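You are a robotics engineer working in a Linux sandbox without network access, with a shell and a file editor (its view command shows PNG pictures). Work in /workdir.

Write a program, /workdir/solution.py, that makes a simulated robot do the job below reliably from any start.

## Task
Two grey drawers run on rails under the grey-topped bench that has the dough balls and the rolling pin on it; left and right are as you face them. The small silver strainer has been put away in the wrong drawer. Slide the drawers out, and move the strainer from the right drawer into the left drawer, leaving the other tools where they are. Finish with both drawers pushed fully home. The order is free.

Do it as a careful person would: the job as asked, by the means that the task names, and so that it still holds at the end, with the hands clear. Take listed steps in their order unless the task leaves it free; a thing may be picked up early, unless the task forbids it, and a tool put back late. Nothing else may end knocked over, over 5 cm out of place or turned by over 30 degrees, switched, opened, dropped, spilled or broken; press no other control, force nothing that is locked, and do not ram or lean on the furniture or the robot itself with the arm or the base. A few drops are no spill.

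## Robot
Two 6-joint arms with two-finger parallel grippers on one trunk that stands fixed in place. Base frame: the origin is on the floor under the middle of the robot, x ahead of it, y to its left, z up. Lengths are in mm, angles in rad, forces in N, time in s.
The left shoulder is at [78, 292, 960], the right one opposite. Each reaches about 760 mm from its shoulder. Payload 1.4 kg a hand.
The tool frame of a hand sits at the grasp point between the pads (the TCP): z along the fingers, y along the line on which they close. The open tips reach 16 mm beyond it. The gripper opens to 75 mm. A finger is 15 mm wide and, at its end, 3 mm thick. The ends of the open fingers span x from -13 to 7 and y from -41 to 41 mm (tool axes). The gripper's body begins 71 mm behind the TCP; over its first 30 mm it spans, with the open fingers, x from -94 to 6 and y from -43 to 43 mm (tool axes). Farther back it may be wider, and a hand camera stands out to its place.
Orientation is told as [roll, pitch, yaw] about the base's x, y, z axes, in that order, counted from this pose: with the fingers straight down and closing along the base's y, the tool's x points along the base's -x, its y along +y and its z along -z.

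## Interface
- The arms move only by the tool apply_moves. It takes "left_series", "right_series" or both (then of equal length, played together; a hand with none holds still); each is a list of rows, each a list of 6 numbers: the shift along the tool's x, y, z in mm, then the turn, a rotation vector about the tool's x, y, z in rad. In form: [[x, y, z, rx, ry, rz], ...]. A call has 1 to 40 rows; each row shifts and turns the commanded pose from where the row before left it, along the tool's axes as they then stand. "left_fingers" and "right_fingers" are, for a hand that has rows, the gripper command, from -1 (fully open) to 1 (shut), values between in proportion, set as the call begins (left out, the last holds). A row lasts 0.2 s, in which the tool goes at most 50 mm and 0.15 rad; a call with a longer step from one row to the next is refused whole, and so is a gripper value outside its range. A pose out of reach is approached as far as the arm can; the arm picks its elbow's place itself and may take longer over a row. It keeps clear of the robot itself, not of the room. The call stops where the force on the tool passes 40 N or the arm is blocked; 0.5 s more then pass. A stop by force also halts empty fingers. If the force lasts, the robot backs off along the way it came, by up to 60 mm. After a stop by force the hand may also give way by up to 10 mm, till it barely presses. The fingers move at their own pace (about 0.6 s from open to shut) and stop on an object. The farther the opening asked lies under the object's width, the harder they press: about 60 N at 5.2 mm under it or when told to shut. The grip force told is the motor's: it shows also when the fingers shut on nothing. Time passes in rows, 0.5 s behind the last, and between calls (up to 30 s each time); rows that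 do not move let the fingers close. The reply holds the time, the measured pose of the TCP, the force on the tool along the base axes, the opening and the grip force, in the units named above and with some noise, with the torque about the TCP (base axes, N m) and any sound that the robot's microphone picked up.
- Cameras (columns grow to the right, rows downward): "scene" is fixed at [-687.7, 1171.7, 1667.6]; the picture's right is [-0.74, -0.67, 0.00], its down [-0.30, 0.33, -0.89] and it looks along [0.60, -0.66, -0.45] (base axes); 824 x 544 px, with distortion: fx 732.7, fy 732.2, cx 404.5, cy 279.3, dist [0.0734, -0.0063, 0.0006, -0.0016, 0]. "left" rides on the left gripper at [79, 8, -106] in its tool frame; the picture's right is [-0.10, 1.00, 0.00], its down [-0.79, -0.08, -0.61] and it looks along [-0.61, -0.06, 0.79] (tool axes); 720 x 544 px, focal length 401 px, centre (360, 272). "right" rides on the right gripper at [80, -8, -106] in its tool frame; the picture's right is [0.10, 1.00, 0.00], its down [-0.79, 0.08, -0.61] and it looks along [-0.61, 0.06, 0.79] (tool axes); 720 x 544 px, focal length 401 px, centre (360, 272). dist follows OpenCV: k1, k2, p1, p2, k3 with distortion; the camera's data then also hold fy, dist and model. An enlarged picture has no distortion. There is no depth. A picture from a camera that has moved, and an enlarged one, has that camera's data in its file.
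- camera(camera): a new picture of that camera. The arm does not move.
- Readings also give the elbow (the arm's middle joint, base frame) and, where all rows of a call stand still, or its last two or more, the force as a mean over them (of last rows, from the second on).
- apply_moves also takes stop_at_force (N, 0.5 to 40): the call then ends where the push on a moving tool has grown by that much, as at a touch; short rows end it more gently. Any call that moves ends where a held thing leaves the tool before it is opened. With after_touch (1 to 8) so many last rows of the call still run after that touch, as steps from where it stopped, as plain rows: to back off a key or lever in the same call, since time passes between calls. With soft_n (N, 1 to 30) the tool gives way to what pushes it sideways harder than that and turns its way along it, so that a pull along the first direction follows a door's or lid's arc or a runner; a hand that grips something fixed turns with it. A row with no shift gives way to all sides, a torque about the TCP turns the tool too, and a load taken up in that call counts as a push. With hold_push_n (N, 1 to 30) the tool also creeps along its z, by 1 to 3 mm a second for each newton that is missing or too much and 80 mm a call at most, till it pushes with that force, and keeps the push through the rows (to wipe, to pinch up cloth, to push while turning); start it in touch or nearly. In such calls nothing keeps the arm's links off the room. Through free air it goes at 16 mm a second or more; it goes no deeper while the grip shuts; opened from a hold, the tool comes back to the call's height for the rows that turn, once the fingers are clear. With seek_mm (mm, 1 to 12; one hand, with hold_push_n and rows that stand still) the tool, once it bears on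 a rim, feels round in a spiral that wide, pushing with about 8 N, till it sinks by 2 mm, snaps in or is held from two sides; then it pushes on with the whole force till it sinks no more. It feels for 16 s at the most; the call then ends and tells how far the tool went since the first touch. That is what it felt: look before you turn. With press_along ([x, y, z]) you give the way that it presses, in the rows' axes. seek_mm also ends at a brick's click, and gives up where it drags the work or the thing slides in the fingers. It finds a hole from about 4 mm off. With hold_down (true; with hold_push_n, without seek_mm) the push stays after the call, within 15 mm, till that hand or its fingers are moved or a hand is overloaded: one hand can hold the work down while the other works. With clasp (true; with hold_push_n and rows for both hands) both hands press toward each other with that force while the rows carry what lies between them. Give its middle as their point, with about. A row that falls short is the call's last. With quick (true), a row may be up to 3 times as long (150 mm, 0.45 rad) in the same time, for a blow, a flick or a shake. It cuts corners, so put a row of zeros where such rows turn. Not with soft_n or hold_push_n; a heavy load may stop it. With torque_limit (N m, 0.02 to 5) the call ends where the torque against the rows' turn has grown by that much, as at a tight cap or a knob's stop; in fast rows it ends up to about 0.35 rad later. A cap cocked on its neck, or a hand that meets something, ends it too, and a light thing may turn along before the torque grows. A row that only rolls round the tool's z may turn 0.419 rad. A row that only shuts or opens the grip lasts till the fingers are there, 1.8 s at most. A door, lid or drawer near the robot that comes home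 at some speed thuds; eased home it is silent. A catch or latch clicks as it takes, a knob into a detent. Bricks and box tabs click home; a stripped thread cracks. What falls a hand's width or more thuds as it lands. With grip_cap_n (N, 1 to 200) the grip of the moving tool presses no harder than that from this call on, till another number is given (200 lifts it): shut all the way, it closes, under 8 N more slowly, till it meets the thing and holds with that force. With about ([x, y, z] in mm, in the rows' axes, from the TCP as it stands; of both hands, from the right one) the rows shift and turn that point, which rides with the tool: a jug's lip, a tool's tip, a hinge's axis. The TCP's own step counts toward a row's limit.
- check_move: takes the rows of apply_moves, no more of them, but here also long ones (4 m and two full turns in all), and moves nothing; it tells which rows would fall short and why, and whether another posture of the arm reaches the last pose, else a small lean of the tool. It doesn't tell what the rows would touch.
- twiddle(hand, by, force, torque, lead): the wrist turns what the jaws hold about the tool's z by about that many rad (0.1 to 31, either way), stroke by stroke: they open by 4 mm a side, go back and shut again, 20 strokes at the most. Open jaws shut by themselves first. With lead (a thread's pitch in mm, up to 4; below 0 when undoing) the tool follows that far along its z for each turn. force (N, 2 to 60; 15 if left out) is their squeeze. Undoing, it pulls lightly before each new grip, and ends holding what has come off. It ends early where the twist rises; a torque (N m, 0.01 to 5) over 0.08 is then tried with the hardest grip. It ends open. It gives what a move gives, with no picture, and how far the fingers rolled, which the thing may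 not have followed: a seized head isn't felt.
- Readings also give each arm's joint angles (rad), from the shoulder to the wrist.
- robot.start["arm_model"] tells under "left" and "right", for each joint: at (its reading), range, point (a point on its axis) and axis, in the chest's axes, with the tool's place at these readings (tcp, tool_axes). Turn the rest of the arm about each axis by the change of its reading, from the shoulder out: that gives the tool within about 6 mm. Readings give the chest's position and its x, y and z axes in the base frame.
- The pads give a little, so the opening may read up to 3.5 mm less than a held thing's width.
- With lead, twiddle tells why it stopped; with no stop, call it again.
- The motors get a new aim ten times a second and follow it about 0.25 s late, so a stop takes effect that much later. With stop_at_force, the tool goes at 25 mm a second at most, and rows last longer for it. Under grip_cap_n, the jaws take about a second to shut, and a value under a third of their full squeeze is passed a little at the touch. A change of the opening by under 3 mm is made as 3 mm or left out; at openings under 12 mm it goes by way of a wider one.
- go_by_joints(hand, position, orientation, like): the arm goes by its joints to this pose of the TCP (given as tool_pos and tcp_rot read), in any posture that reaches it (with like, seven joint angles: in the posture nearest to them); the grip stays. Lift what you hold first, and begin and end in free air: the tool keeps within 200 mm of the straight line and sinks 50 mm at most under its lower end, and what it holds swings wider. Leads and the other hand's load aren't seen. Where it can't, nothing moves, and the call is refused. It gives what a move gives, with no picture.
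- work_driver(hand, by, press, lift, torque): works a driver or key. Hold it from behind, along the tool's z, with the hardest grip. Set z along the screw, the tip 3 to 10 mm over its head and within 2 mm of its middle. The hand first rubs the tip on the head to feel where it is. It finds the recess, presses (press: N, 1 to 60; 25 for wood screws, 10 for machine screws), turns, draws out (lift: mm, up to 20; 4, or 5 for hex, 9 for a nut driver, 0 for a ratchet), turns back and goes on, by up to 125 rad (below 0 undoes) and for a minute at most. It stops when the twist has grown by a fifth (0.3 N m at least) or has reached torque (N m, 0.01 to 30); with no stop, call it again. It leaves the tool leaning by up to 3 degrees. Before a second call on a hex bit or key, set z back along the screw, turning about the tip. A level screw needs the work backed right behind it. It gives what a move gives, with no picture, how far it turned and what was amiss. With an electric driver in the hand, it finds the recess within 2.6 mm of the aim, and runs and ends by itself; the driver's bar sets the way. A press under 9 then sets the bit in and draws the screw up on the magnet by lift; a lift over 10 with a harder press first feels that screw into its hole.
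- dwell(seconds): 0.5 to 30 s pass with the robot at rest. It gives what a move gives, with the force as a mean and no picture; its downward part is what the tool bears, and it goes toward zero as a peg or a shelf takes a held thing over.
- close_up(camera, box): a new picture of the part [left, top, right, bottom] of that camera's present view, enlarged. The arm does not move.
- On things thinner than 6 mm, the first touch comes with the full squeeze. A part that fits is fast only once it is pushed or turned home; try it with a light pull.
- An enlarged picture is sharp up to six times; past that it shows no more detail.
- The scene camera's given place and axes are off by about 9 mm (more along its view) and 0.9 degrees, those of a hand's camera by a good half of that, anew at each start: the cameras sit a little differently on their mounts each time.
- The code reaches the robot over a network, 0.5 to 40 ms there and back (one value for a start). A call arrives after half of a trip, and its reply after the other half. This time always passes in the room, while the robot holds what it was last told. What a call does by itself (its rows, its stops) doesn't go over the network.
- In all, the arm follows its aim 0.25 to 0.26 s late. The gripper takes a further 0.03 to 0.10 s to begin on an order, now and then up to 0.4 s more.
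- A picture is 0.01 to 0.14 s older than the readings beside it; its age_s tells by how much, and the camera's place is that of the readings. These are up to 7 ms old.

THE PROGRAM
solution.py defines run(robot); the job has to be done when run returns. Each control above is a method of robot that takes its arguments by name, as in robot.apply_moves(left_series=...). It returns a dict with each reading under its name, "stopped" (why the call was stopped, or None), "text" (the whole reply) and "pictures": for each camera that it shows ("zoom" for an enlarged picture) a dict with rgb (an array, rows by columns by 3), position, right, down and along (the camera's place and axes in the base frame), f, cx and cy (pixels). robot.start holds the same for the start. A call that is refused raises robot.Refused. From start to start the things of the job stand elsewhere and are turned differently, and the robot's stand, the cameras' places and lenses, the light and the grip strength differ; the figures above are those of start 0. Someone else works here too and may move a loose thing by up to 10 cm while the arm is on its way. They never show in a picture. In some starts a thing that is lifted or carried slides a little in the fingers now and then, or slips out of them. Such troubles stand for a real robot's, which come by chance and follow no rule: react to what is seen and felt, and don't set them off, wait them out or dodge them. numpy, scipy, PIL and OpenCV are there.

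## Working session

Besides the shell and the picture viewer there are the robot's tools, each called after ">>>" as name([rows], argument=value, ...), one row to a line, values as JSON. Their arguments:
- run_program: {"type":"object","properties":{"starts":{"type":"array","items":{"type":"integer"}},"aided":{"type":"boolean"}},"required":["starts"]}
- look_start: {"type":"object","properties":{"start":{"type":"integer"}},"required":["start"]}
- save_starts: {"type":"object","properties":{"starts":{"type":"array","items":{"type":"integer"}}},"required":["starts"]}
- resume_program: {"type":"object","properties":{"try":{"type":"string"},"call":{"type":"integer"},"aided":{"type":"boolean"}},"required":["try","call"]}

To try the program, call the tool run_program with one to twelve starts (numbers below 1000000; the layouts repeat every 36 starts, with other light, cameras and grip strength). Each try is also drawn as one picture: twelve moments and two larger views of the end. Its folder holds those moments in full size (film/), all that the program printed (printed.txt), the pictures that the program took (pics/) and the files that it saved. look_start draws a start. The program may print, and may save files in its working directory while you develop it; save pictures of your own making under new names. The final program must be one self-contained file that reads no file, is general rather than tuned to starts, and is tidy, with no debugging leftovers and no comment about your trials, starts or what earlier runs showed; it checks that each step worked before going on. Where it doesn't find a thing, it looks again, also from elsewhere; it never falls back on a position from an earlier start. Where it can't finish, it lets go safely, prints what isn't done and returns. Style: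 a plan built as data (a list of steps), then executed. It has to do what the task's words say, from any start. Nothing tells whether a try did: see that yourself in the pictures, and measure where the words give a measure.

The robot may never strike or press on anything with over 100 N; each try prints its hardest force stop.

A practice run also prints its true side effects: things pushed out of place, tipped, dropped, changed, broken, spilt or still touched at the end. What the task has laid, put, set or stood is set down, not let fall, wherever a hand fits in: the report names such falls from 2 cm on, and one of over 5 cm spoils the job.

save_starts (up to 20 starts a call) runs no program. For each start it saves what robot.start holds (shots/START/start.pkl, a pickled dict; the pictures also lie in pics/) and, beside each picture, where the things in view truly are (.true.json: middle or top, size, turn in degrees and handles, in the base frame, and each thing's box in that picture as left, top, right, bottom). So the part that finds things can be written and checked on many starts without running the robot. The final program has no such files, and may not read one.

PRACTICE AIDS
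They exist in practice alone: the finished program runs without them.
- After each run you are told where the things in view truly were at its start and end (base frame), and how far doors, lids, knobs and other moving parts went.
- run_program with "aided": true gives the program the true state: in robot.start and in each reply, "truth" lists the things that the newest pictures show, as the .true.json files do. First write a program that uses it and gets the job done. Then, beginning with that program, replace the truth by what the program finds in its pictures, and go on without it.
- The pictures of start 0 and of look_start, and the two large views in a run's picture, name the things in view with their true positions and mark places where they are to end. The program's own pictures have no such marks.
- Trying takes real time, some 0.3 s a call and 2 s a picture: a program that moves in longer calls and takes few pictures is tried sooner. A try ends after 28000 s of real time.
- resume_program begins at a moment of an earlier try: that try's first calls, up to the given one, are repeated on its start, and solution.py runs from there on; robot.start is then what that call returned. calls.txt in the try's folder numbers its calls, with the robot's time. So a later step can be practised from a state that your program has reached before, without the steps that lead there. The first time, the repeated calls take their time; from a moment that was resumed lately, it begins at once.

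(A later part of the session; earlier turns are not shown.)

```bash
cd /workdir/dev; cat z_debug.py; grep -n "" ../runs/025_start1064/log.txt | tail -150 | cut -c1-220
```

```text
import pickle, time, traceback
np.set_printoptions(suppress=True, precision=1, linewidth=220)
_LOG=[]; _N=[0]; _JOB=[None]; _LAST={}
def log(*a):
    _LOG.append(' '.join(str(x) for x in a)); open('log.txt','w').write('\n'.join(_LOG)+'\n')
def _wrap(owner,name,after,before=None):
    old=getattr(owner,name) if not isinstance(owner,dict) else owner[name]
    def new(*a,**k):
        t=time.process_time()
        if before: before(*a,**k)
        try: r=old(*a,**k)
        except Trouble as e: log('TROUBLE in',name,e); raise
        after(r,time.process_time()-t,*a,**k); return r
    if isinstance(owner,dict): owner[name]=new
    else: setattr(owner,name,new)
def _rows(r,t,s,rows,aim,**o):
    e=s.reading; extra=[l for l in s.reply['text'].split('\n') if not l.startswith(('left_','right_','chest','head','clock','stops so')) and 'joints allow' not in l and l.strip()]
    log(' ',s.hand[0],s.reply['clock'],len(rows),s.pose[:3,3],'lag',e[:3,3]-s.aim[:3,3],np.degrees(turn_vector(e[:3,:3]@s.aim[:3,:3].T)),'F',np.array(s.read('wrist_force')),'op',s.read('opening'),s.read('grip_force'),*(['EXTRA',extra] if extra else []))
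_wrap(Arm,'run_rows',_rows)
_wrap(Arm,'take_aim',lambda r,t,s:_rows(r,t,s,[],None))
_wrap(Arm,'command',lambda r,t,s,*a,**k: r or log('  SHORT'))
_wrap(Arm,'follow',lambda r,t,s,path,*a,**k: log('  follow miss',s.pose[:3,3]-path[-1][:3,3]))
_wrap(Arm,'drag',lambda r,t,s,*a,**k: log('DRAG',a,k,'stopped',r,s.pose[:3,3]))
def _truth(v):
    tr={x['name']:x for x in v.rec['truth'] or []}
    return [[tr[n+' shaping bench drawer']['now'] for n in SIDE if n+' shaping bench drawer' in tr],*([tr['tea strainer'][k] for k in('centre','yaw','tilt','foot_top_z')] if 'tea strainer' in tr else [])]
def _take(self):
    r=self.robot.camera(camera=self.hand); p=r['pictures'][self.hand]
    v=view_of(p,self.reading,self.read('opening'),self.mount_error); _N[0]+=1; v.n=_N[0]
    v.rec=dict(p,tool=self.reading,opening=self.read('opening'),mount_error=self.mount_error,hand=self.hand,truth=r.get('truth'),clock=self.reply['clock'],bench=self.bench,guess=self.pose)
    if _JOB[0]: v.rec.update(slides0=dict(_JOB[0].slides),doubt0=dict(_JOB[0].doubt),slides=dict(_JOB[0].slides),camera=self.pose@v.mount)
    _LAST['view']=v; _save(v); return v
def _save(v):
    d=dict(v.rec); d['rgb']=cv2.imencode('.png',d['rgb'])[1]; pickle.dump(d,open('w%03d.pkl'%v.n,'wb'))
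Arm.take_view=_take
def _look(r,t,j,arm):
    v=_LAST['view']; fix=_LAST['fix']
    if r: r.n=v.n; v.rec.update(camera=r.camera)
    v.rec.update(slides=dict(j.slides),good=bool(r)); _save(v)
    d=np.linalg.inv(v.rec['guess'])@arm.pose
    log('LOOK',v.n,arm.hand,'good' if r else 'BAD',list(fix.met.values()),'%.2f'%_LAST['near'].share,'%.2f'%fix.share,'corr',arm.pose[:3,3]-v.rec['guess'][:3,3],np.degrees(turn_vector(d[:3,:3])),'off',arm.offset,'slides',np.array(list(j.slides.values())),*_truth(v))
_wrap(Job,'look',_look)
_wrap(Job,'__init__',lambda r,t,j,*a:_JOB.__setitem__(0,j))
G=globals()
_wrap(G,'fit_edges',lambda f,t,*a:_LAST.update(near=_LAST.get('fix'),fix=f))
_wrap(G,'find_bench',lambda f,t,v:log('FIND',v.n,f.met,'%.2f'%f.share))
_wrap(G,'bench_from',lambda b,t,s:b is not None and log('BENCH',b[:3,3],np.degrees(turn_vector(b[:3,:3]))))
_wrap(G,'mount_error',lambda e,t,v:log('MOUNT',e))
_wrap(G,'plan_stroke',lambda r,t,arms,name,goal,sl:log('STROKE',name,goal,r and (r[0].hand,r[1].part,r[2],float(r[3])),'%.1fs'%t))
def _yaw(S): return round(float(np.degrees(np.arctan2(S[1,0],S[0,0]))))
_wrap(G,'find_strainer',lambda r,t,views,*a:log('STRAINER',[v.n for v in views],r[:3,3],_yaw(r),r[2,:3]*57.3,hover(r),'%.2f %.2f'%(strainer_match(views,r),certainty(views,r,_JOB[0].slides)),'%.1fs'%t))
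def _peek(r,t,view,exp):
    v=_LAST['view']; v.rec.update(expected=exp,seen=r); _save(v)
    log('PEEK',v.n,r[:3,3]-exp[:3,3],np.degrees(turn_vector(r[:3,:3]@exp[:3,:3].T)),'%.2f %.2f'%(strainer_match(view,r),certainty(view,r,_JOB[0].slides)),*_truth(v))
_wrap(G,'refind_strainer',_peek)
def _transfer(r,t,arms,strainer,slides,clutter,*a,**k):
    pickle.dump(dict(strainer=strainer,floor=None,slides=dict(slides),clutter=[c.__dict__ for c in clutter],arms=[{k:v for k,v in x.__dict__.items() if k not in('robot','reply')} for x in arms]),open('plan%03d.pkl'%_N[0],'wb'))
    if r is None: return log('TRANSFER none')
    P=r.way_in[0]@np.linalg.inv(r.grasp.tool)
    log('TRANSFER %.2f'%r.cost,r.arm.hand,'width',r.grasp.width,r.grasp.tool[:3,3],'z',r.grasp.tool[:3,2]*10,'out',r.way_out[2][:3,3]-r.way_out[0][:3,3],'to',P[:3,3],_yaw(P),'in',r.way_in[2][:3,3]-r.way_in[0][:3,3],'%.1fs'%t)
_wrap(G,"plan_next_transfer",_transfer)
def _fingers(r,t,s,opening,**o):
    if _DEEP and (o.get('grip_cap_n')==40 or _LAST.get('held')):
        _LAST['held']=opening==0; v=s.take_view(); log('HAND',v.n,r,*_truth(v))
def _before(s,opening,**o):
    if _DEEP and opening>0 and _LAST.get('held'):
        v=s.take_view(); log('HELD',v.n,s.pose[:3,3],*_truth(v))
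_DEEP=False
_wrap(Arm,'set_fingers',_fingers,_before)
_run=run
def run(robot):
    try: _run(robot)
    except Exception: log(traceback.format_exc()); print(traceback.format_exc()[-600:])
    log('END')
_wrap(Job,'sight_strainer',lambda r,t,j,arm,*a:log('  SIGHT',True,arm.pose[:3,3]-_LAST['view'].rec['guess'][:3,3]))
357:  r 504.4 3 [-169.9  240.4  801.4] lag [ -4.3  -3.4 -16.2] [-0.6  1.1  0.2] F [-0.7  0.3 -2.5] op 16.7 0.0
358:  r 505.6 3 [-167.3  243.6  823.7] lag [ -3.4  -2.4 -16.3] [-0.6  1.1  0.2] F [ 3.1  3.3 -3. ] op 16.7 0.1
359:  r 506.5 2 [-167.   244.3  841.6] lag [ -3.2  -2.1 -15.8] [-0.5  1.   0.3] F [-1.  -0.4 -2.8] op 16.7 0.1
360:  r 507.5 2 [-167.   244.4  854. ] lag [ -3.1  -1.9 -18.5] [-0.6  1.2  0.3] F [ 0.7  0.2 -2.6] op 16.7 0.1
361:  follow miss [ 0.1  0.2 -3.4]
362:  r 508.6 0 [-166.9  244.4  853.4] lag [ 0.1  0.  -0.6] [ 0.  -0.1  0. ] F [5.6 7.4 0.4] op 16.7 0.1
363:  r 514.7 26 [-401.5 -379.3 1035.4] lag [ 0.3  2.4 -1.2] [ 0.1 -0.2 -0.3] F [-3.1  2.6 -3.1] op 16.7 0.1
364:  l 515.4 0 [-402.4  481.3 1027.8] lag [1.4 0.7 0.1] [ 0.1 -0.  -0.1] F [0.9 1.  1.7] op 74.7 0.0
365:  l 519.2 15 [-250.6  183.1  931.7] lag [-1.   3.1 -0.2] [-0.  -0.5  0.1] F [-5.9  3.3 -2.5] op 74.7 0.1
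366:LOOK 46 left good [63, 6, 119] 0.91 0.91 corr [ 1.  -0.   1.7] [ 0.4 -0.4 -0.2] off [-0.8 -0.7  0.3] slides [319.2 316.8] [317.1, 316.6] [455.0, 146.0, 720.0] 69.0 3 [694.0, 745.0]
367:  l 521.0 0 [-248.8  183.2  934.3] lag [0.7 0.2 0.9] [-0.  -0.2  0. ] F [ 1.3 -0.3  0.3] op 74.7 0.1
368:  l 523.1 7 [-245.6  252.2  935. ] lag [-0.4 -0.6  1.2] [ 0.2 -0.4  0.3] F [-6.2  1.4 -1.9] op 74.7 0.0
369:LOOK 47 left good [92, 22, 95] 0.80 0.81 corr [-0.8 -3.4  2.1] [0.4 0.5 0.2] off [ 0.1  2.6 -1.8] slides [318.6 316.8] [317.1, 316.6] [455.0, 146.0, 720.0] 69.0 3 [694.0, 745.0]
370:  l 524.8 0 [-246.4  248.7  937.4] lag [ 0.  -0.2  0.3] [-0.  -0.1  0. ] F [ 0.2 -0.3  0.4] op 74.7 0.1
371:  l 529.5 19 [-156.9  188.2  942.8] lag [-1.6  0.5  3.1] [ 0.2 -0.6 -0.5] F [1.3 0.5 0.5] op 74.7 0.1
372:LOOK 48 left good [17, 0, 98] 0.80 0.83 corr [ 0.8  1.8 -5.7] [-0.3  0.  -0.1] off [-0.7  0.8  3.9] slides [318.6 316.8] [317.1, 316.6] [455.0, 146.0, 720.0] 69.0 3 [694.0, 745.0]
373:  l 531.0 0 [-156.5  189.8  937.3] lag [-0.3 -0.2  0.2] [-0.  -0.  -0.1] F [1.1 0.1 0.5] op 74.7 0.1
374:  l 533.0 6 [-240.8  121.4  948.6] lag [ 0.3 -1.5 -4.2] [-0.1  0.5 -0.4] F [ 0.5  0.9 -0.8] op 74.7 0.0
375:LOOK 49 left good [103, 0, 107] 0.91 0.91 corr [-0.9  1.7  1.6] [ 0.4 -0.7  0.1] off [ 0.2 -0.9  2.3] slides [318.3 316.8] [317.1, 316.6] [455.0, 146.0, 720.0] 69.0 3 [694.0, 745.0]
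376:STRAINER [46, 47, 48, 49] [-199.7  238.7  730.2] 69 [13.6 -0.1 55.7] [0.2 0.1] 0.62 0.68 3.1s
377:STRAINER [46, 47, 48, 49] [-192.2  239.9  701. ] 64 [ -5.1  -0.4 -57.1] [ 0.6 15.7] 0.49 0.54 2.5s
378:STROKE left 0.0 ('left', 'handle', array([-90.,  25.,   0.]), 258.65412745095404) 1.0s
379:  l 542.3 4 [-241.7  123.1  950.2] lag [ 0.3 -1.5 -4.2] [ 0.   0.4 -0.1] F [ 4.  -1.5  1.5] op 29.8 0.0
380:  l 543.1 0 [-241.6  123.4  949.9] lag [ 0.1  0.3 -0.3] [0. 0. 0.] F [0.  0.3 0.6] op 29.8 0.0
381:  l 549.7 29 [-343.9  180.8  804.6] lag [-0.2  0.8  1.2] [-0.5 -0.   0.5] F [-0.3  1.   2. ] op 29.8 0.1
382:LOOK 50 left good [60, 11, 55] 0.84 0.84 corr [1.3 1.9 4.8] [-0.4 -0.3 -0.3] off [-1.1 -2.8 -2.6] slides [318.8 316.8] [317.1, 316.6] [455.0, 146.0, 720.0] 69.0 3 [694.0, 745.0]
383:  l 551.6 2 [-341.2  181.   802.1] lag [-1.1 -0.   1.9] [-0.5 -0.2  0.4] F [0.5 0.9 0.7] op 29.8 0.0
384:  l 552.5 2 [-340.2  182.2  793.3] lag [-3.   1.6  1.6] [-0.1  0.1  0.1] F [-1.8  2.6  2.8] op 29.8 0.1
385:  l 553.5 2 [-337.2  180.2  785.1] lag [-3.6  1.3  1.4] [0.1 0.2 0.2] F [-1.6  1.8  2. ] op 29.8 0.1
386:  l 554.4 2 [-331.4  180.6  776.7] lag [-3.   1.8  2. ] [0.  0.  0.3] F [-2.5  1.2  1.6] op 29.8 0.1
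387:  l 555.4 2 [-326.9  180.9  766.9] lag [-2.7  2.5  1.5] [0.  0.  0.3] F [-2.5  1.6  1.6] op 29.8 0.0
388:  l 556.3 2 [-323.2  179.9  758.5] lag [-3.  2.  2.] [0.3 0.  0.1] F [-2.7 -0.1  1.4] op 29.8 0.0
389:  l 557.3 2 [-318.5  179.9  750.3] lag [-2.7  2.   3.1] [ 0.3 -0.1  0. ] F [-1.7  0.5  2.8] op 29.8 0.0
390:  follow miss [ 0.2 -0.1  1.3]
391:  l 558.8 4 [-317.4  179.   750.2] lag [-1.6  1.1  3. ] [-0.1 -0.3  0.7] F [-2.8  1.3  1.7] op 11.5 53.9
392:  l 560.4 5 [-295.9  180.9  749.3] lag [-20.2   3.    2.1] [0.3 3.2 1.2] F [-12.    1.9   9.4] op 11.5 54.1
393:  l 561.3 2 [-278.1  181.1  749.3] lag [-21.    3.2   2.1] [0.5 3.4 1.1] F [-12.1   2.9  11.5] op 11.5 53.6
394:  l 563.2 7 [-259.2  181.6  749.5] lag [-22.9   3.7   2.3] [0.7 3.9 1.2] F [-12.9   2.7   9.5] op 11.5 53.7
395:  l 564.0 0 [-260.2  180.5  749.9] lag [-1.  -1.1  0.4] [-0.1  0.2  0.1] F [-1.4 -0.3  0.9] op 11.5 53.7
396:DRAG (array([1., 0., 0.]), np.float64(60.10433499620234)) {'to_stop': np.False_} stopped False [-260.2  180.5  749.9]
397:  l 565.5 4 [-260.3  180.4  749.9] lag [-1.1 -1.2  0.4] [-0.1  0.2 -0. ] F [-0.9 -0.4  1.2] op 23.6 0.0
398:  l 568.1 10 [-283.9  179.8  801.4] lag [ 1.8 -0.6 -2.9] [-0.1  0.1 -0.2] F [ 4.4 -1.9 -3. ] op 23.6 0.0
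399:LOOK 51 left good [65, 0, 50] 0.88 0.86 corr [0.5 7.9 2.1] [ 0.2 -0.1 -0.1] off [ -1.6 -10.7  -4.7] slides [260.3 316.8] [261.2, 316.6] [511.0, 146.0, 720.0] 69.0 3 [694.0, 745.0]
400:STROKE left 0.0 ('left', 'handle', array([-90.,  55.,   0.]), 0.0) 0.8s
401:  l 571.2 4 [-283.8  187.9  803.2] lag [ 1.4 -0.4 -3.2] [-0.   0.3 -0.2] F [ 2.4 -0.8 -2.3] op 29.4 0.0
402:  l 571.9 0 [-283.6  188.2  803. ] lag [ 0.2  0.3 -0.2] [-0.  -0.   0.1] F [ 0.2  0.3 -0.2] op 29.4 0.1
403:  l 574.4 8 [-308.3  178.3  784.9] lag [ 1.2 -1.7  1.5] [-0.7  0.2  0.1] F [-0.2 -0.1  3.8] op 29.4 0.1
404:LOOK 52 left good [58, 0, 163] 0.81 0.81 corr [-5.3 -5.1 -2.3] [-0.2 -0.4 -0.4] off [ 3.8 -5.6 -2.4] slides [262.9 316.8] [261.2, 316.6] [511.0, 146.0, 720.0] 69.0 3 [694.0, 745.0]
405:  l 576.3 2 [-307.2  177.9  778.3] lag [-1.3 -0.3  2.5] [-0.2  0.1  0. ] F [-2.7  0.2  3. ] op 29.4 0.0
406:  l 577.4 3 [-296.4  180.5  772. ] lag [-1.  -0.4  2.1] [-0.4 -0.1  0.2] F [-1.6  1.5  2.5] op 29.4 0.0
407:  l 578.4 2 [-288.8  181.5  765.7] lag [-2.   0.9  1.6] [-0.2  0.   0.3] F [-2.2  1.1  4.4] op 29.4 0.0
408:  l 579.3 2 [-279.2  178.9  760.5] lag [-1.3 -0.8  1.8] [-0.2 -0.1  0.3] F [-1.9 -0.1  3.5] op 29.4 0.1
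409:  l 580.2 2 [-270.7  180.6  754.1] lag [-0.9  0.2  1.2] [-0.2  0.   0.3] F [-1.4  0.9  2.7] op 29.4 0.0
410:  l 581.2 2 [-262.3  180.4  749.3] lag [-0.4  0.4  1.7] [-0.2  0.   0.3] F [-2.   0.3  3.3] op 29.4 0.1
411:  follow miss [0.7 0.4 0.3]
412:  l 582.7 4 [-261.9  179.9  749.1] lag [-0.  -0.1  1.5] [-0.6 -0.   0.2] F [-2.6 -1.3  4. ] op 11.2 54.3
413:  l 588.3 25 [-28.8 183.1 750.8] lag [-9.9  3.1  3.2] [0.8 0.9 1.8] F [-15.1   4.8   7.1] op 11.2 54.0
414:  l 589.6 4 [-27.4 183.4 750.9] lag [-10.4   3.4   3.3] [0.8 1.  1.9] F [-13.9   4.7   5.7] op 11.2 54.1
415:  l 591.1 5 [-24.4 183.5 750.9] lag [-9.5  3.5  3.3] [0.9 1.1 1.9] F [-14.9   5.5   6.7] op 11.2 54.2
416:  l 592.5 4 [-22.6 183.5 750.9] lag [-9.6  3.5  3.3] [0.9 1.  1.9] F [-13.2   4.2   6.5] op 11.2 54.6
417:  l 593.8 4 [-21.7 183.8 751. ] lag [-10.7   3.8   3.4] [0.9 1.  1.9] F [-13.    3.1   6.1] op 11.2 54.0
418:  l 595.4 5 [-18.6 183.5 751.2] lag [-9.7  3.5  3.6] [0.9 1.1 2. ] F [-11.5   3.1   6.9] op 11.2 54.2
419:  l 596.7 4 [-16.7 183.5 751.2] lag [-9.8  3.5  3.6] [0.9 1.1 2. ] F [-13.4   3.    6.6] op 11.2 54.2
420:  l 598.1 4 [-14.  183.6 751.2] lag [-9.   3.6  3.6] [0.9 1.1 2. ] F [-13.2   3.7   6.7] op 11.2 53.7
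421:  l 599.4 4 [-12.8 183.8 751.1] lag [-9.6  3.8  3.5] [1.  1.1 2.1] F [-12.6   4.4   6.9] op 11.2 53.7
422:  l 600.9 4 [-10.8 183.6 750.9] lag [-9.5  3.6  3.3] [1.  1.1 2.1] F [-18.6   6.4   8.7] op 11.2 54.1
423:  l 602.2 4 [ -9.  183.7 751.1] lag [-9.7  3.7  3.5] [1.  1.1 2.1] F [-12.3   3.5   6.1] op 11.2 53.5
424:  l 603.6 4 [ -7.2 183.6 751.1] lag [-9.8  3.6  3.5] [1.  1.2 2.1] F [-17.9   6.4   8.4] op 11.2 53.9
425:  l 604.9 4 [ -4.5 183.7 751.3] lag [-9.   3.7  3.7] [1.  1.2 2.1] F [-10.3   2.5   5.4] op 11.2 54.5
426:  l 606.2 4 [ -2.9 183.8 751.1] lag [-9.2  3.7  3.5] [1.1 1.2 2.2] F [-14.2   4.    6.4] op 11.2 54.3
427:  l 607.6 4 [ -1.  183.8 751.3] lag [-9.2  3.7  3.7] [1.1 1.2 2.2] F [-12.8   3.4   6.9] op 11.2 54.1
428:  l 609.0 4 [  1.1 183.9 751.4] lag [-8.9  3.8  3.8] [1.1 1.3 2.2] F [-13.4   3.4   6.5] op 11.2 53.9
429:  l 610.3 4 [  2.1 183.9 751.1] lag [-9.7  3.9  3.5] [1.2 1.5 2.3] F [-16.4   4.4   7.5] op 10.8 54.2
430:  l 611.6 4 [  2.2 183.9 750.9] lag [-11.6   3.9   3.3] [1.3 2.1 2.4] F [-18.6   5.3   8.6] op 10.8 54.0
431:  l 613.2 5 [  2.3 184.1 750.6] lag [-13.8   4.1   3. ] [1.5 2.7 2.7] F [-20.2   5.6   9.4] op 10.8 54.6
432:  l 614.9 6 [  2.5 184.4 750.4] lag [-16.4   4.4   2.8] [1.8 3.3 2.9] F [-23.    5.3  11. ] op 10.8 53.9
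433:  l 615.7 0 [  2.  184.6 751.7] lag [-0.5  0.2  1.3] [0.2 0.  0.5] F [ 4.5 -3.6  0.4] op 10.8 53.5
434:DRAG (array([1., 0., 0.]), np.float64(262.9372830233318)) {'to_stop': np.True_} stopped True [  2.  184.6 751.7]
435:  l 617.6 4 [  1.8 184.2 751.6] lag [-0.7 -0.2  1.2] [0.2 0.  0.5] F [-2.7  1.1  0.1] op 23.9 0.1
436:  l 620.2 10 [-48.  185.3 776.5] lag [-0.7  1.1 -9.5] [ 0.6  1.1 -0.3] F [ 4.3 -1.6 -3.8] op 23.9 0.1
437:LOOK 53 left good [56, 0, 32] 0.70 0.69 corr [-4.1 -5.  -3.2] [ 1.2 -0.1 -0.3] off [ 7.9 -0.6  0.8] slides [  1.8 316.8] [0.0, 316.6] [772.0, 146.0, 720.0] 69.0 3 [694.0, 745.0]
438:STROKE right 0.0 ('right', 'handle', array([90., 25.,  0.]), 217.7768497755747) 1.0s
439:  r 623.5 4 [-401.1 -380.8 1035.6] lag [ 0.7  0.9 -1. ] [-0.  -0.3 -0.3] F [-1.2  0.  -0.9] op 29.4 0.1
440:  l 624.2 0 [-52.5 181.2 772. ] lag [-0.4  0.9 -1.3] [0.1 0.2 0.1] F [ 0.9 -0.9 -1.1] op 23.9 0.1
441:  l 629.0 20 [-411.8  481.1 1029.8] lag [ 0.  -0.7  0.6] [ 0.1 -0.3  0.1] F [-4.3 -2.7 -4. ] op 23.9 0.1
442:  r 629.8 0 [-401.  -380.7 1035.7] lag [0.1 0.1 0.1] [-0.1  0.   0.1] F [-0.7 -0.2 -0.3] op 29.4 0.0
443:  r 634.3 18 [-341.2 -179.1  806.1] lag [0.9 0.9 2.7] [ 0.6 -0.3 -0.3] F [0.9 0.6 0. ] op 29.4 0.0
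444:LOOK 54 right good [11, 59, 34] 0.69 0.68 corr [0.8 6.1 1.3] [-0.4 -0.1 -0.4] off [-1.5 -3.2 -7.9] slides [  1.8 317.6] [0.0, 316.6]
445:  r 636.1 2 [-337.  -175.9  796.4] lag [1.3 1.5 2.8] [ 0.2 -0.3  0. ] F [-0.4  1.1  3.3] op 29.4 0.1
446:  r 637.3 3 [-333.8 -179.8  785.8] lag [1.9 1.4 3.3] [ 0.  -0.5  0.1] F [-0.5  1.   3.6] op 29.4 0.0
447:  r 638.2 2 [-332.1 -181.8  775.5] lag [-0.3 -0.5  2.4] [-0.2 -0.2 -0.1] F [-1.4 -0.4  2.9] op 29.4 0.1
448:  r 639.2 2 [-329.5 -181.8  764.8] lag [-3.  -1.6  0.3] [-0.4  0.1 -0. ] F [-3.5 -1.   2.6] op 29.4 0.3
449:  r 640.1 2 [-323.1 -180.5  758.1] lag [-2.9 -1.4  1.3] [-0.4  0.1 -0. ] F [-3.  -0.6  2.8] op 29.4 0.0
450:  r 641.1 2 [-316.8 -180.7  749.7] lag [-1.6 -1.9  2. ] [-0.4  0.1  0.1] F [-2.1 -0.1  3.2] op 29.4 0.1
451:  follow miss [ 0.8 -0.7  0.7]
452:  r 642.6 4 [-315.  -179.6  750.2] lag [ 0.2 -0.8  2.5] [-0.1  0.   0.1] F [-2.1 -0.8  0.9] op 11.8 53.4
453:  r 644.7 8 [-264.3 -179.   750.8] lag [-28.9  -0.2   3.1] [-1.4  5.1 -0.5] F [-14.1   1.6  15.4] op 11.8 54.0
454:  r 645.9 3 [-237.5 -179.   750.9] lag [-31.2  -0.1   3.2] [-1.4  5.9 -0.5] F [-15.6   0.   15. ] op 11.8 53.8
455:  r 648.0 8 [-220.6 -179.1  751.4] lag [-36.6  -0.2   3.7] [-1.6  6.9 -0.6] F [-14.8   0.7  12.8] op 11.8 54.1
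456:  r 649.0 2 [-215.4 -178.9  751.2] lag [-36.8  -0.1   3.5] [-1.7  7.  -0.6] F [-16.8   0.4  14.2] op 11.8 53.7
457:  r 649.7 0 [-216.8 -179.2  751.9] lag [-1.4 -0.3  0.7] [-0.1  0.3 -0. ] F [-2.4 -0.7  0.4] op 11.8 54.2
458:DRAG (array([1., 0., 0.]), np.float64(99.79383445659471)) {'to_stop': np.False_} stopped False [-216.8 -179.2  751.9]
459:  r 651.3 4 [-215.2 -178.5  752.1] lag [0.2 0.4 0.9] [ 0.1 -0.2  0.1] F [-0.5  1.   1.2] op 23.9 0.0
460:  r 654.0 11 [-239.7 -178.   804.2] lag [ 0.9  0.6 -2.3] [0.2 0.4 0.1] F [ 2.4  0.7 -2.9] op 23.9 0.1
461:LOOK 55 right good [0, 49, 29] 0.55 0.57 corr [ 1.1 -1.5 -0.4] [-0.1  0.3 -0.2] off [-2.5 -1.7 -7.4] slides [  1.8 218.3] [0.0, 218.5]
462:STROKE right 0.0 ('right', 'handle', array([90., 55., 10.]), 0.0) 0.6s
463:  r 657.0 4 [-239.9 -179.6  803.2] lag [-0.4  0.5 -2.8] [0.2 0.3 0.1] F [ 2.9  1.  -1.8] op 29.8 0.0
464:  r 657.7 0 [-240.2 -180.   803. ] lag [-0.3 -0.4 -0.2] [0.  0.1 0. ] F [ 0.7  0.4 -1. ] op 29.8 0.1
465:  r 660.2 8 [-265.4 -190.6  784.5] lag [ 1.3 -0.1  1.7] [ 0.2 -0.2 -0.5] F [0.8 2.1 5.5] op 29.8 0.2
466:LOOK 56 right good [48, 60, 145] 0.68 0.72 corr [-14.3  -3.8  12.4] [-0.1  1.4  0.1] off [ 11.7   2.1 -19.8] slides [  1.8 219.8] [0.0, 218.5]
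467:  r 662.1 2 [-275.4 -192.8  790.2] lag [-1.3 -0.4  1.3] [-0.1  0.  -0.5] F [-0.5  0.6  2.3] op 29.8 0.0
468:  r 663.0 2 [-265.7 -189.7  785.6] lag [-0.   0.6  2.8] [-0.2 -0.2 -0.4] F [-1.4  0.5  2.6] op 29.8 0.0
469:  r 664.0 2 [-260.8 -188.2  777. ] lag [-1.9  0.8  1.4] [-0.   0.3 -0.4] F [-2.3 -0.4  3.8] op 29.8 0.0
470:  r 664.9 2 [-251.8 -187.4  772. ] lag [-0.9  0.1  2.2] [ 0.1 -0.2 -0.5] F [-1.9  1.3  4.4] op 29.8 0.1
471:  r 665.9 2 [-242.  -184.6  767.7] lag [1.  0.9 3.8] [ 0.2 -0.6 -0.3] F [-1.1  0.7  2.2] op 29.8 0.1
472:  r 666.8 2 [-235.2 -182.7  761. ] lag [0.9 1.4 3.8] [ 0.1 -0.5 -0.3] F [-2.6 -1.3  4.7] op 29.8 0.0
473:  r 667.8 2 [-227.  -181.7  754.7] lag [1.5 1.2 3.6] [ 0.2 -0.6 -0.3] F [-1.1  0.2  2.1] op 29.8 0.1
474:  r 668.7 2 [-219.6 -180.2  749. ] lag [1.3 1.  3.6] [ 0.2 -0.7 -0.3] F [-1.3  0.4  2.6] op 29.8 0.0
475:  follow miss [ 0.2 -0.2  0. ]
476:  r 670.4 4 [-218.6 -180.2  749.2] lag [2.3 1.  3.8] [ 0.1 -1.  -0.1] F [-0.8  1.5  1.7] op 11.2 53.9
477:  r 675.0 20 [ -27.8 -179.9  750.5] lag [-6.7  1.2  5.1] [-0.   0.8 -0.1] F [-17.4  -2.    9.9] op 11.2 54.3
478:  r 676.1 3 [ -26.5 -180.   750.7] lag [-6.9  1.1  5.3] [-0.   0.9 -0.1] F [-15.3  -1.5  10.7] op 11.2 53.8
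479:  r 677.3 3 [ -24.9 -180.   750.8] lag [-6.8  1.1  5.4] [-0.   0.9 -0.1] F [-15.4  -0.2   8.9] op 11.2 54.1
480:  r 678.4 3 [ -23.2 -179.9  750.9] lag [-6.6  1.2  5.5] [-0.   0.9 -0.1] F [-16.   -0.5   8.3] op 11.2 54.5
481:  r 679.5 3 [ -21.7 -179.7  750.8] lag [-6.6  1.4  5.4] [-0.   0.9 -0.1] F [-15.6  -1.4   8.9] op 11.2 54.1
482:  r 680.7 3 [ -19.7 -180.1  750.7] lag [-6.1  1.   5.3] [-0.   0.9 -0.2] F [-19.3  -1.9  11.1] op 11.2 54.2
483:  r 681.8 3 [ -18.5 -180.   750.8] lag [-6.4  1.1  5.4] [-0.1  1.1 -0.2] F [-17.8  -1.7   8.8] op 11.2 53.9
484:  r 683.0 3 [ -16.9 -180.1  750.9] lag [-6.3  1.   5.5] [-0.1  1.1 -0.2] F [-16.9  -1.9   9. ] op 11.2 53.5
485:  r 684.1 3 [ -16.3 -180.   750.7] lag [-7.2  1.1  5.3] [-0.1  1.1 -0.2] F [-18.   -1.5  10.3] op 11.2 54.0
486:  r 685.3 3 [ -13.9 -180.   750.9] lag [-6.3  1.1  5.5] [-0.1  1.1 -0.2] F [-16.6  -1.9   8.6] op 11.2 54.3
487:  r 686.4 3 [ -13.  -179.9  751.1] lag [-6.9  1.3  5.7] [-0.1  1.1 -0.2] F [-16.2  -0.8   8. ] op 11.2 54.0
488:  r 687.6 3 [ -11.2 -180.1  751. ] lag [-6.6  1.1  5.6] [-0.1  1.1 -0.2] F [-16.2   0.2   9.2] op 11.2 54.0
489:  r 688.7 3 [  -9.8 -179.7  751. ] lag [-6.7  1.5  5.6] [-0.1  1.1 -0.2] F [-16.4  -0.9   9.1] op 11.2 54.1
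490:  r 689.9 3 [  -7.8 -180.   751.2] lag [-6.2  1.2  5.8] [-0.1  1.1 -0.2] F [-15.9  -0.7   9. ] op 11.2 54.3
491:  r 691.0 3 [  -5.7 -180.   751. ] lag [-5.6  1.2  5.6] [-0.1  1.1 -0.2] F [-18.   -0.8   9.1] op 11.2 54.0
492:  r 692.1 3 [  -4.7 -180.   751.1] lag [-6.1  1.2  5.7] [-0.1  1.1 -0.2] F [-16.5  -1.3   9.1] op 11.2 53.9
493:  r 693.3 3 [  -3.5 -180.2  750.9] lag [-6.4  1.   5.5] [-0.1  1.2 -0.2] F [-17.8  -1.2  10.7] op 11.2 53.9
494:  r 694.4 3 [  -1.9 -180.1  751. ] lag [-6.3  1.1  5.6] [-0.1  1.1 -0.2] F [-16.3  -1.6   9.6] op 11.2 54.1
495:  r 695.6 3 [  -0.2 -180.1  751. ] lag [-6.1  1.1  5.6] [-0.   1.1 -0.2] F [-21.2  -3.3  11.9] op 11.2 54.1
496:  r 696.7 3 [   1.1 -180.2  751.1] lag [-6.3  1.   5.7] [-0.   1.1 -0.3] F [-18.4  -2.1   8.6] op 11.2 53.8
497:  r 697.9 3 [   1.2 -180.2  751. ] lag [-7.7  1.   5.6] [-0.1  1.3 -0.3] F [-21.1  -0.9  10.2] op 11.2 53.8
498:  r 699.2 4 [   1.4 -180.2  750.8] lag [-9.   1.   5.4] [-0.1  1.6 -0.2] F [-25.7  -2.2  13.6] op 11.2 54.0
499:  r 700.0 0 [   0.4 -179.8  752. ] lag [-1.   0.4  1.2] [-0.1  0.1 -0.2] F [-3.9 -0.3  1.5] op 11.2 54.2
500:DRAG (array([1., 0., 0.]), np.float64(219.80271196231143)) {'to_stop': np.True_} stopped True [   0.4 -179.8  752. ]
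501:  r 701.3 4 [   0.6 -179.8  752.1] lag [-0.8  0.4  1.3] [-0.1  0.1 -0.2] F [-3.7  0.   0.9] op 24.2 0.2
502:  r 703.8 10 [ -49.8 -190.5  777.8] lag [-2.  -0.3 -8.2] [-0.2  1.  -0.1] F [ 4.   1.1 -2.7] op 24.2 0.0
503:LOOK 57 right good [15, 70, 38] 0.66 0.72 corr [-4.9 -1.4  1. ] [-0.   0.1 -0.6] off [ 16.7   3.5 -20.8] slides [1.8 0.9] [0.0, 0.0]
504:  r 705.4 0 [ -56.5 -191.4  776.8] lag [-1.8  0.5 -2. ] [-0.2  0.4  0.1] F [-0.5 -0.6 -0.6] op 24.2 0.0
505:  r 710.4 21 [-421.3 -383.9 1050. ] lag [-2.2 -1.5 -0.8] [-0.3  0.  -0.1] F [-5.7  3.4 -5.4] op 24.2 0.1
506:END
```

```bash
cd /workdir/dev; cat 0_head.py; cat d_strainer.py
```

```text
"""Moves the small strainer from the bench's right drawer into its left one, and shuts both.

The job is the list of steps in PLAN, at the end of this file. The hand cameras find the bench by
its straight edges, and the strainer by its rim, mesh and wire handle. Each picture of the bench
also corrects the pose that the arm reports. Strokes, grasps and the strainer's new place are
chosen by the reach and the room that they leave, and each step is checked by touch and by sight.
"""


# ---------------------------------------------------------------------------------------------
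# The strainer. Its frame lies in the middle of the rim, with x away from the handle and z out
# of the bowl.
# ---------------------------------------------------------------------------------------------

RIM_RADIUS = 34.0
AT_REST = pose(about(EY, -13.6), (0, 0, FLOOR_Z + 34.2))
OVERTURN = pose(about(EX, 180))
FACE_DOWN = shifted(OVERTURN, (FLOOR_Z + 1.5) * EZ)


def circle(radius, count, height=0.0):
    angles = np.linspace(0, 2 * np.pi, count + 1)
    return np.c_[radius * np.cos(angles), radius * np.sin(angles), np.full(count + 1, height)]


def wire(corners, count):
    """Samples along a line in the plane of the rim."""
    return samples_along(np.c_[corners, np.zeros(len(corners))], count)


def joined(lines):
    return tuple(np.concatenate(part) for part in zip(*lines))


RIM = samples_along(circle(RIM_RADIUS, 28), 1)
WIRES = joined([*[wire([(-38, 9 * side), (-55, 6 * side)], 3) for side in (1, -1)],
                *[wire([(-55, 6 * side), (-135, 7.3 * side)], 12) for side in (1, -1)],
                wire([(-135, 7.3), (-140, 3), (-140, -3), (-135, -7.3)], 1),
                wire([(37, 7), (44, 6), (46.5, 0), (44, -6), (37, -7)], 1)])
BESIDE_WIRES = joined([wire([(-60, y), (-130, y)], 6) for y in (-13, 0, 13)])
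MESH = np.r_[circle(22, 8)[1:], circle(10, 4)[1:]]
BOWL = np.r_[circle(22, 8, -6)[1:], circle(14, 6, -20)[1:]]

# The strainer's body as spheres: centre and radius.
STRAINER_SPHERES = np.array([(*point, 6) for point in circle(30, 12, -3)[1:]]
                            + [(0, 0, -10, 24), (42, 0, 0, 5)]
                            + [(x, y, 0, 1.5) for x in range(-50, -141, -15) for y in (-6, 6)])


def outline_match(views, poses, outline):
    """How well an outline, given as points and directions, shows in these poses."""
    points, ways = place(poses, outline[0]), outline[1] @ np.swapaxes(poses[..., :3, :3], -1, -2)
    return np.mean([view.line_match(points, ways).mean(-1) for view in views], 0)


def edge_on(views, poses, angle=0.2):
    """The share of the views that look along the strainer's rim, to within about this angle."""
    sights = [unit(poses[..., :3, 3] - view.camera[:3, 3]) for view in views]
    return np.clip(2 - np.abs((sights * poses[..., :3, 2]).sum(-1)) / angle, 0, 1).mean(0)


def mesh_match(views, points):
    return np.mean([sample(view.speckle, view.pixels(view.camera, points)).mean(-1)
                    for view in views], 0)


def strainer_match(views, poses):
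    """About one where the pictures show the strainer in this pose, and near zero elsewhere."""
    beside = np.maximum(outline_match(views, poses, BESIDE_WIRES), 0)
    return (0.4 * outline_match(views, poses, RIM) + 0.25 * mesh_match(views, place(poses, BOWL))
            + 0.35 * (outline_match(views, poses, WIRES) - 0.6 * beside))


def hover(poses):
    """How far the strainer's bowl and its handle's end lie above the drawers' floor."""
    upward = np.clip(poses[..., 2, 2], -1, 0)
    bowl = poses[..., 2, 3] - 1.5 - (RIM_RADIUS - 1.5) * np.sqrt(1 - upward ** 2)
    handle = place(poses, grid((-138,), (-6, 6), (0,)))[..., 2].min(-1) - 1.5
    return np.stack([bowl, handle], -1) - FLOOR_Z


def polish(views, guess, cost):
    """The pose near a guess that the pictures show best, less a cost."""
    random = np.random.default_rng(0)
    best, spread = guess, np.diag([3, 3, 3, 0.06, 0.05, 0.02])
    for _ in range(12):
        moves = random.normal(size=(240, 6)) @ spread
        moves[0] = 0
        poses = poses_of(turn(moves[:, 3:]), moves[:, :3])
        order = np.argsort(cost(best @ poses) - strainer_match(views, best @ poses))[:24]
        middle = moves[order].mean(0)
        best = best @ pose(turn(middle[3:]), middle[:3])
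        spread = np.linalg.qr(np.r_[(moves[order] - middle) / np.sqrt(24), 0.35 * spread], "r")
    return best


def find_strainer(views, places):
    """The likeliest pose of the strainer with its rim about one of these places."""
    def unrest(poses):
        heights = hover(poses)
        off_floor = 0.02 * np.log1p((heights / 3) ** 2) + 0.02 * np.maximum(-heights - 2, 0)
        rolled = 0.02 * np.log1p((poses[..., 2, 1] / 0.05) ** 2)
        return off_floor.sum(-1) + rolled + 0.5 * edge_on(views, poses)

    places = places[np.argsort(-mesh_match(views, places[:, None] + MESH))[:2500]]
    leans = np.r_[[np.zeros(3)], circle(0.25, 8)[1:], circle(0.55, 10)[1:], circle(0.9, 14)[1:]]
    rims = poses_of(turn(leans)[None], places[:, None]).reshape(-1, 4, 4)
    rims = rims[hover(rims @ OVERTURN)[:, 0] > -3]
    scores = (outline_match(views, rims, RIM) * (1 - edge_on(views, rims))
              + 0.6 * mesh_match(views, place(rims, MESH)))
    spins = poses_of(turn(np.radians(np.arange(0, 360, 1.5))[:, None] * EZ), np.zeros(3))
    tips = poses_of(turn(np.radians(span(14, 7))[:, None] * EY), np.zeros(3))
    level = np.unique(rims[np.argsort((rims[:, 2, 2] < 0.95) - scores)[:100], :3, 3], axis=0)
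    rest = AT_REST if places[0, 2] > FLOOR_Z + 10 else FACE_DOWN
    families = [poses_of((spins @ rest)[None, :, :3, :3], level[:, None]).reshape(-1, 4, 4)]
    for _ in range(4):
        rim = rims[np.argmax(scores)]
        scores[np.linalg.norm(rims[:, :3, 3] - rim[:3, 3], axis=-1) < 12] = -1
        tries = (rim @ spins[:, None] @ tips).reshape(-1, 4, 4)
        families.append(np.r_[tries, tries @ OVERTURN])
    guesses = [tries[np.argmax(strainer_match(views, tries) - unrest(tries) / 3)]
               for tries in families]
    found = [polish(views, guess, unrest) for guess in guesses]
    return max(found, key=lambda result: strainer_match(views, result) - unrest(result))


def refind_strainer(views, expected):
    """The likeliest pose of the strainer near the expected one, in views from one place. These
    tell little about its distance, and seen edge on it would fit any straight line."""
    sight = unit(expected[:3, 3] - views[0].camera[:3, 3])

    def surprise(poses):
        shift, turned = (poses - expected)[..., :3, 3], (poses - expected)[..., :3, :3]
        return ((shift ** 2).sum(-1) / 8000 + (shift @ sight) ** 2 / 2500
                + 3 * (turned ** 2).sum((-1, -2)) + 0.3 * edge_on(views, poses, 0.08))

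    shifts = grid(span(26, 2), span(26, 2), span(16, 4))
    tries = poses_of(expected[:3, :3], expected[:3, 3] + shifts)
    guesses = [tries[np.argmax(strainer_match([view], tries) - surprise(tries))] for view in views]
    found = [polish(views, guess, surprise) for guess in (expected, *guesses)]
    return max(found, key=lambda result: strainer_match(views, result) - surprise(result))


def share_shown(views, strainer, slides):
    """How much of the strainer the pictures would show in this pose."""
    shown = 0
    for view, (outline, weight) in itertools.product(views, ((RIM, 0.65), (WIRES, 0.35))):
        points = place(strainer, outline[0])
        clear = sample(view.clear, view.pixels(view.camera, points))
        shown += weight * np.mean(clear * in_sight(points, view.camera[:3, 3], slides))
    return shown / len(views)


def certainty(views, strainer, slides):
    """How well those parts of the strainer match that the pictures would show in this pose."""
    return strainer_match(views, strainer) / (0.3 + 0.7 * share_shown(views, strainer, slides))


def strainer_mask(view, strainer):
    """One in the part of a picture that the strainer takes up."""
    mask = np.zeros(view.grey.shape, np.float32)
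    for part in (np.r_[circle(41, 16), circle(33, 12, -22), circle(22, 8, -35), [(52, 0, 0)]],
                 grid((-30, -146), (-14, 14), (-3, 3))):
        pixels = view.pixels(view.camera, place(strainer, part))
        cv2.fillConvexPoly(mask, cv2.convexHull(pixels.astype(np.int32)), 1)
    return mask


class Clutter:
    """Tells how far points are from the things that lie in a drawer; inside them, below zero.

    A cell is taken as filled if no picture shows a plain surface there and two pictures show it
    against the drawer's lit floor. The strainer is left out.
    """
    CELL = 4.0

    def __init__(self, views, name, slides, strainer):
        origin = drawer_origin(name, slides)
        axes = [np.arange(INSIDE_FRONT + 16, INSIDE_BACK - 4, self.CELL), span(160, self.CELL),
                FLOOR_Z + np.arange(0, 100, self.CELL)]
        cells = np.stack(np.meshgrid(*axes, indexing="ij"), -1) + origin
        layers = cells[:, :, 2:17]
        seen, bare = np.zeros((2, *layers.shape[:3]), int)
        for view in views:
            eye, pixels = view.camera[:3, 3], view.pixels(view.camera, layers)
            shown = (sample(view.clear, pixels) > 0.5) & in_sight(layers, eye, slides)
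            bare += shown & (sample(view.busy, pixels) < 0.5)
            behind = eye + (layers - eye) * (FLOOR_Z - eye[2]) / (layers[..., 2:] - eye[2])
            shown &= behind[..., 0] < SHADE_X
            shown &= np.abs(behind[..., 1] - origin[1]) < INSIDE_HALF - 14
            seen += shown & (sample(strainer_mask(view, strainer), pixels) < 0.5)
        lumps = label((bare == 0) & (seen >= 2))[0]
        free = np.ones(cells.shape[:3], bool)
        free[:, :, 2:17] = (lumps == 0) | (np.bincount(lumps.ravel())[lumps] < 50)
        free[-1, 0, 0] = False  # so that distances are defined in an empty drawer, too
        self.corner = cells[0, 0, 0]
        self.distance = self.CELL * (distance_transform_edt(free) - distance_transform_edt(~free))
        known = (seen + bare)[::2, ::2, 0] >= 2
        self.floor_seen = layers[::2, ::2, 0][known] * (1, 1, 0)

    def gap(self, points):
        index = np.moveaxis((points - self.corner) / self.CELL, -1, 0)
        return map_coordinates(self.distance, index, order=1, cval=99.0, prefilter=False)
```

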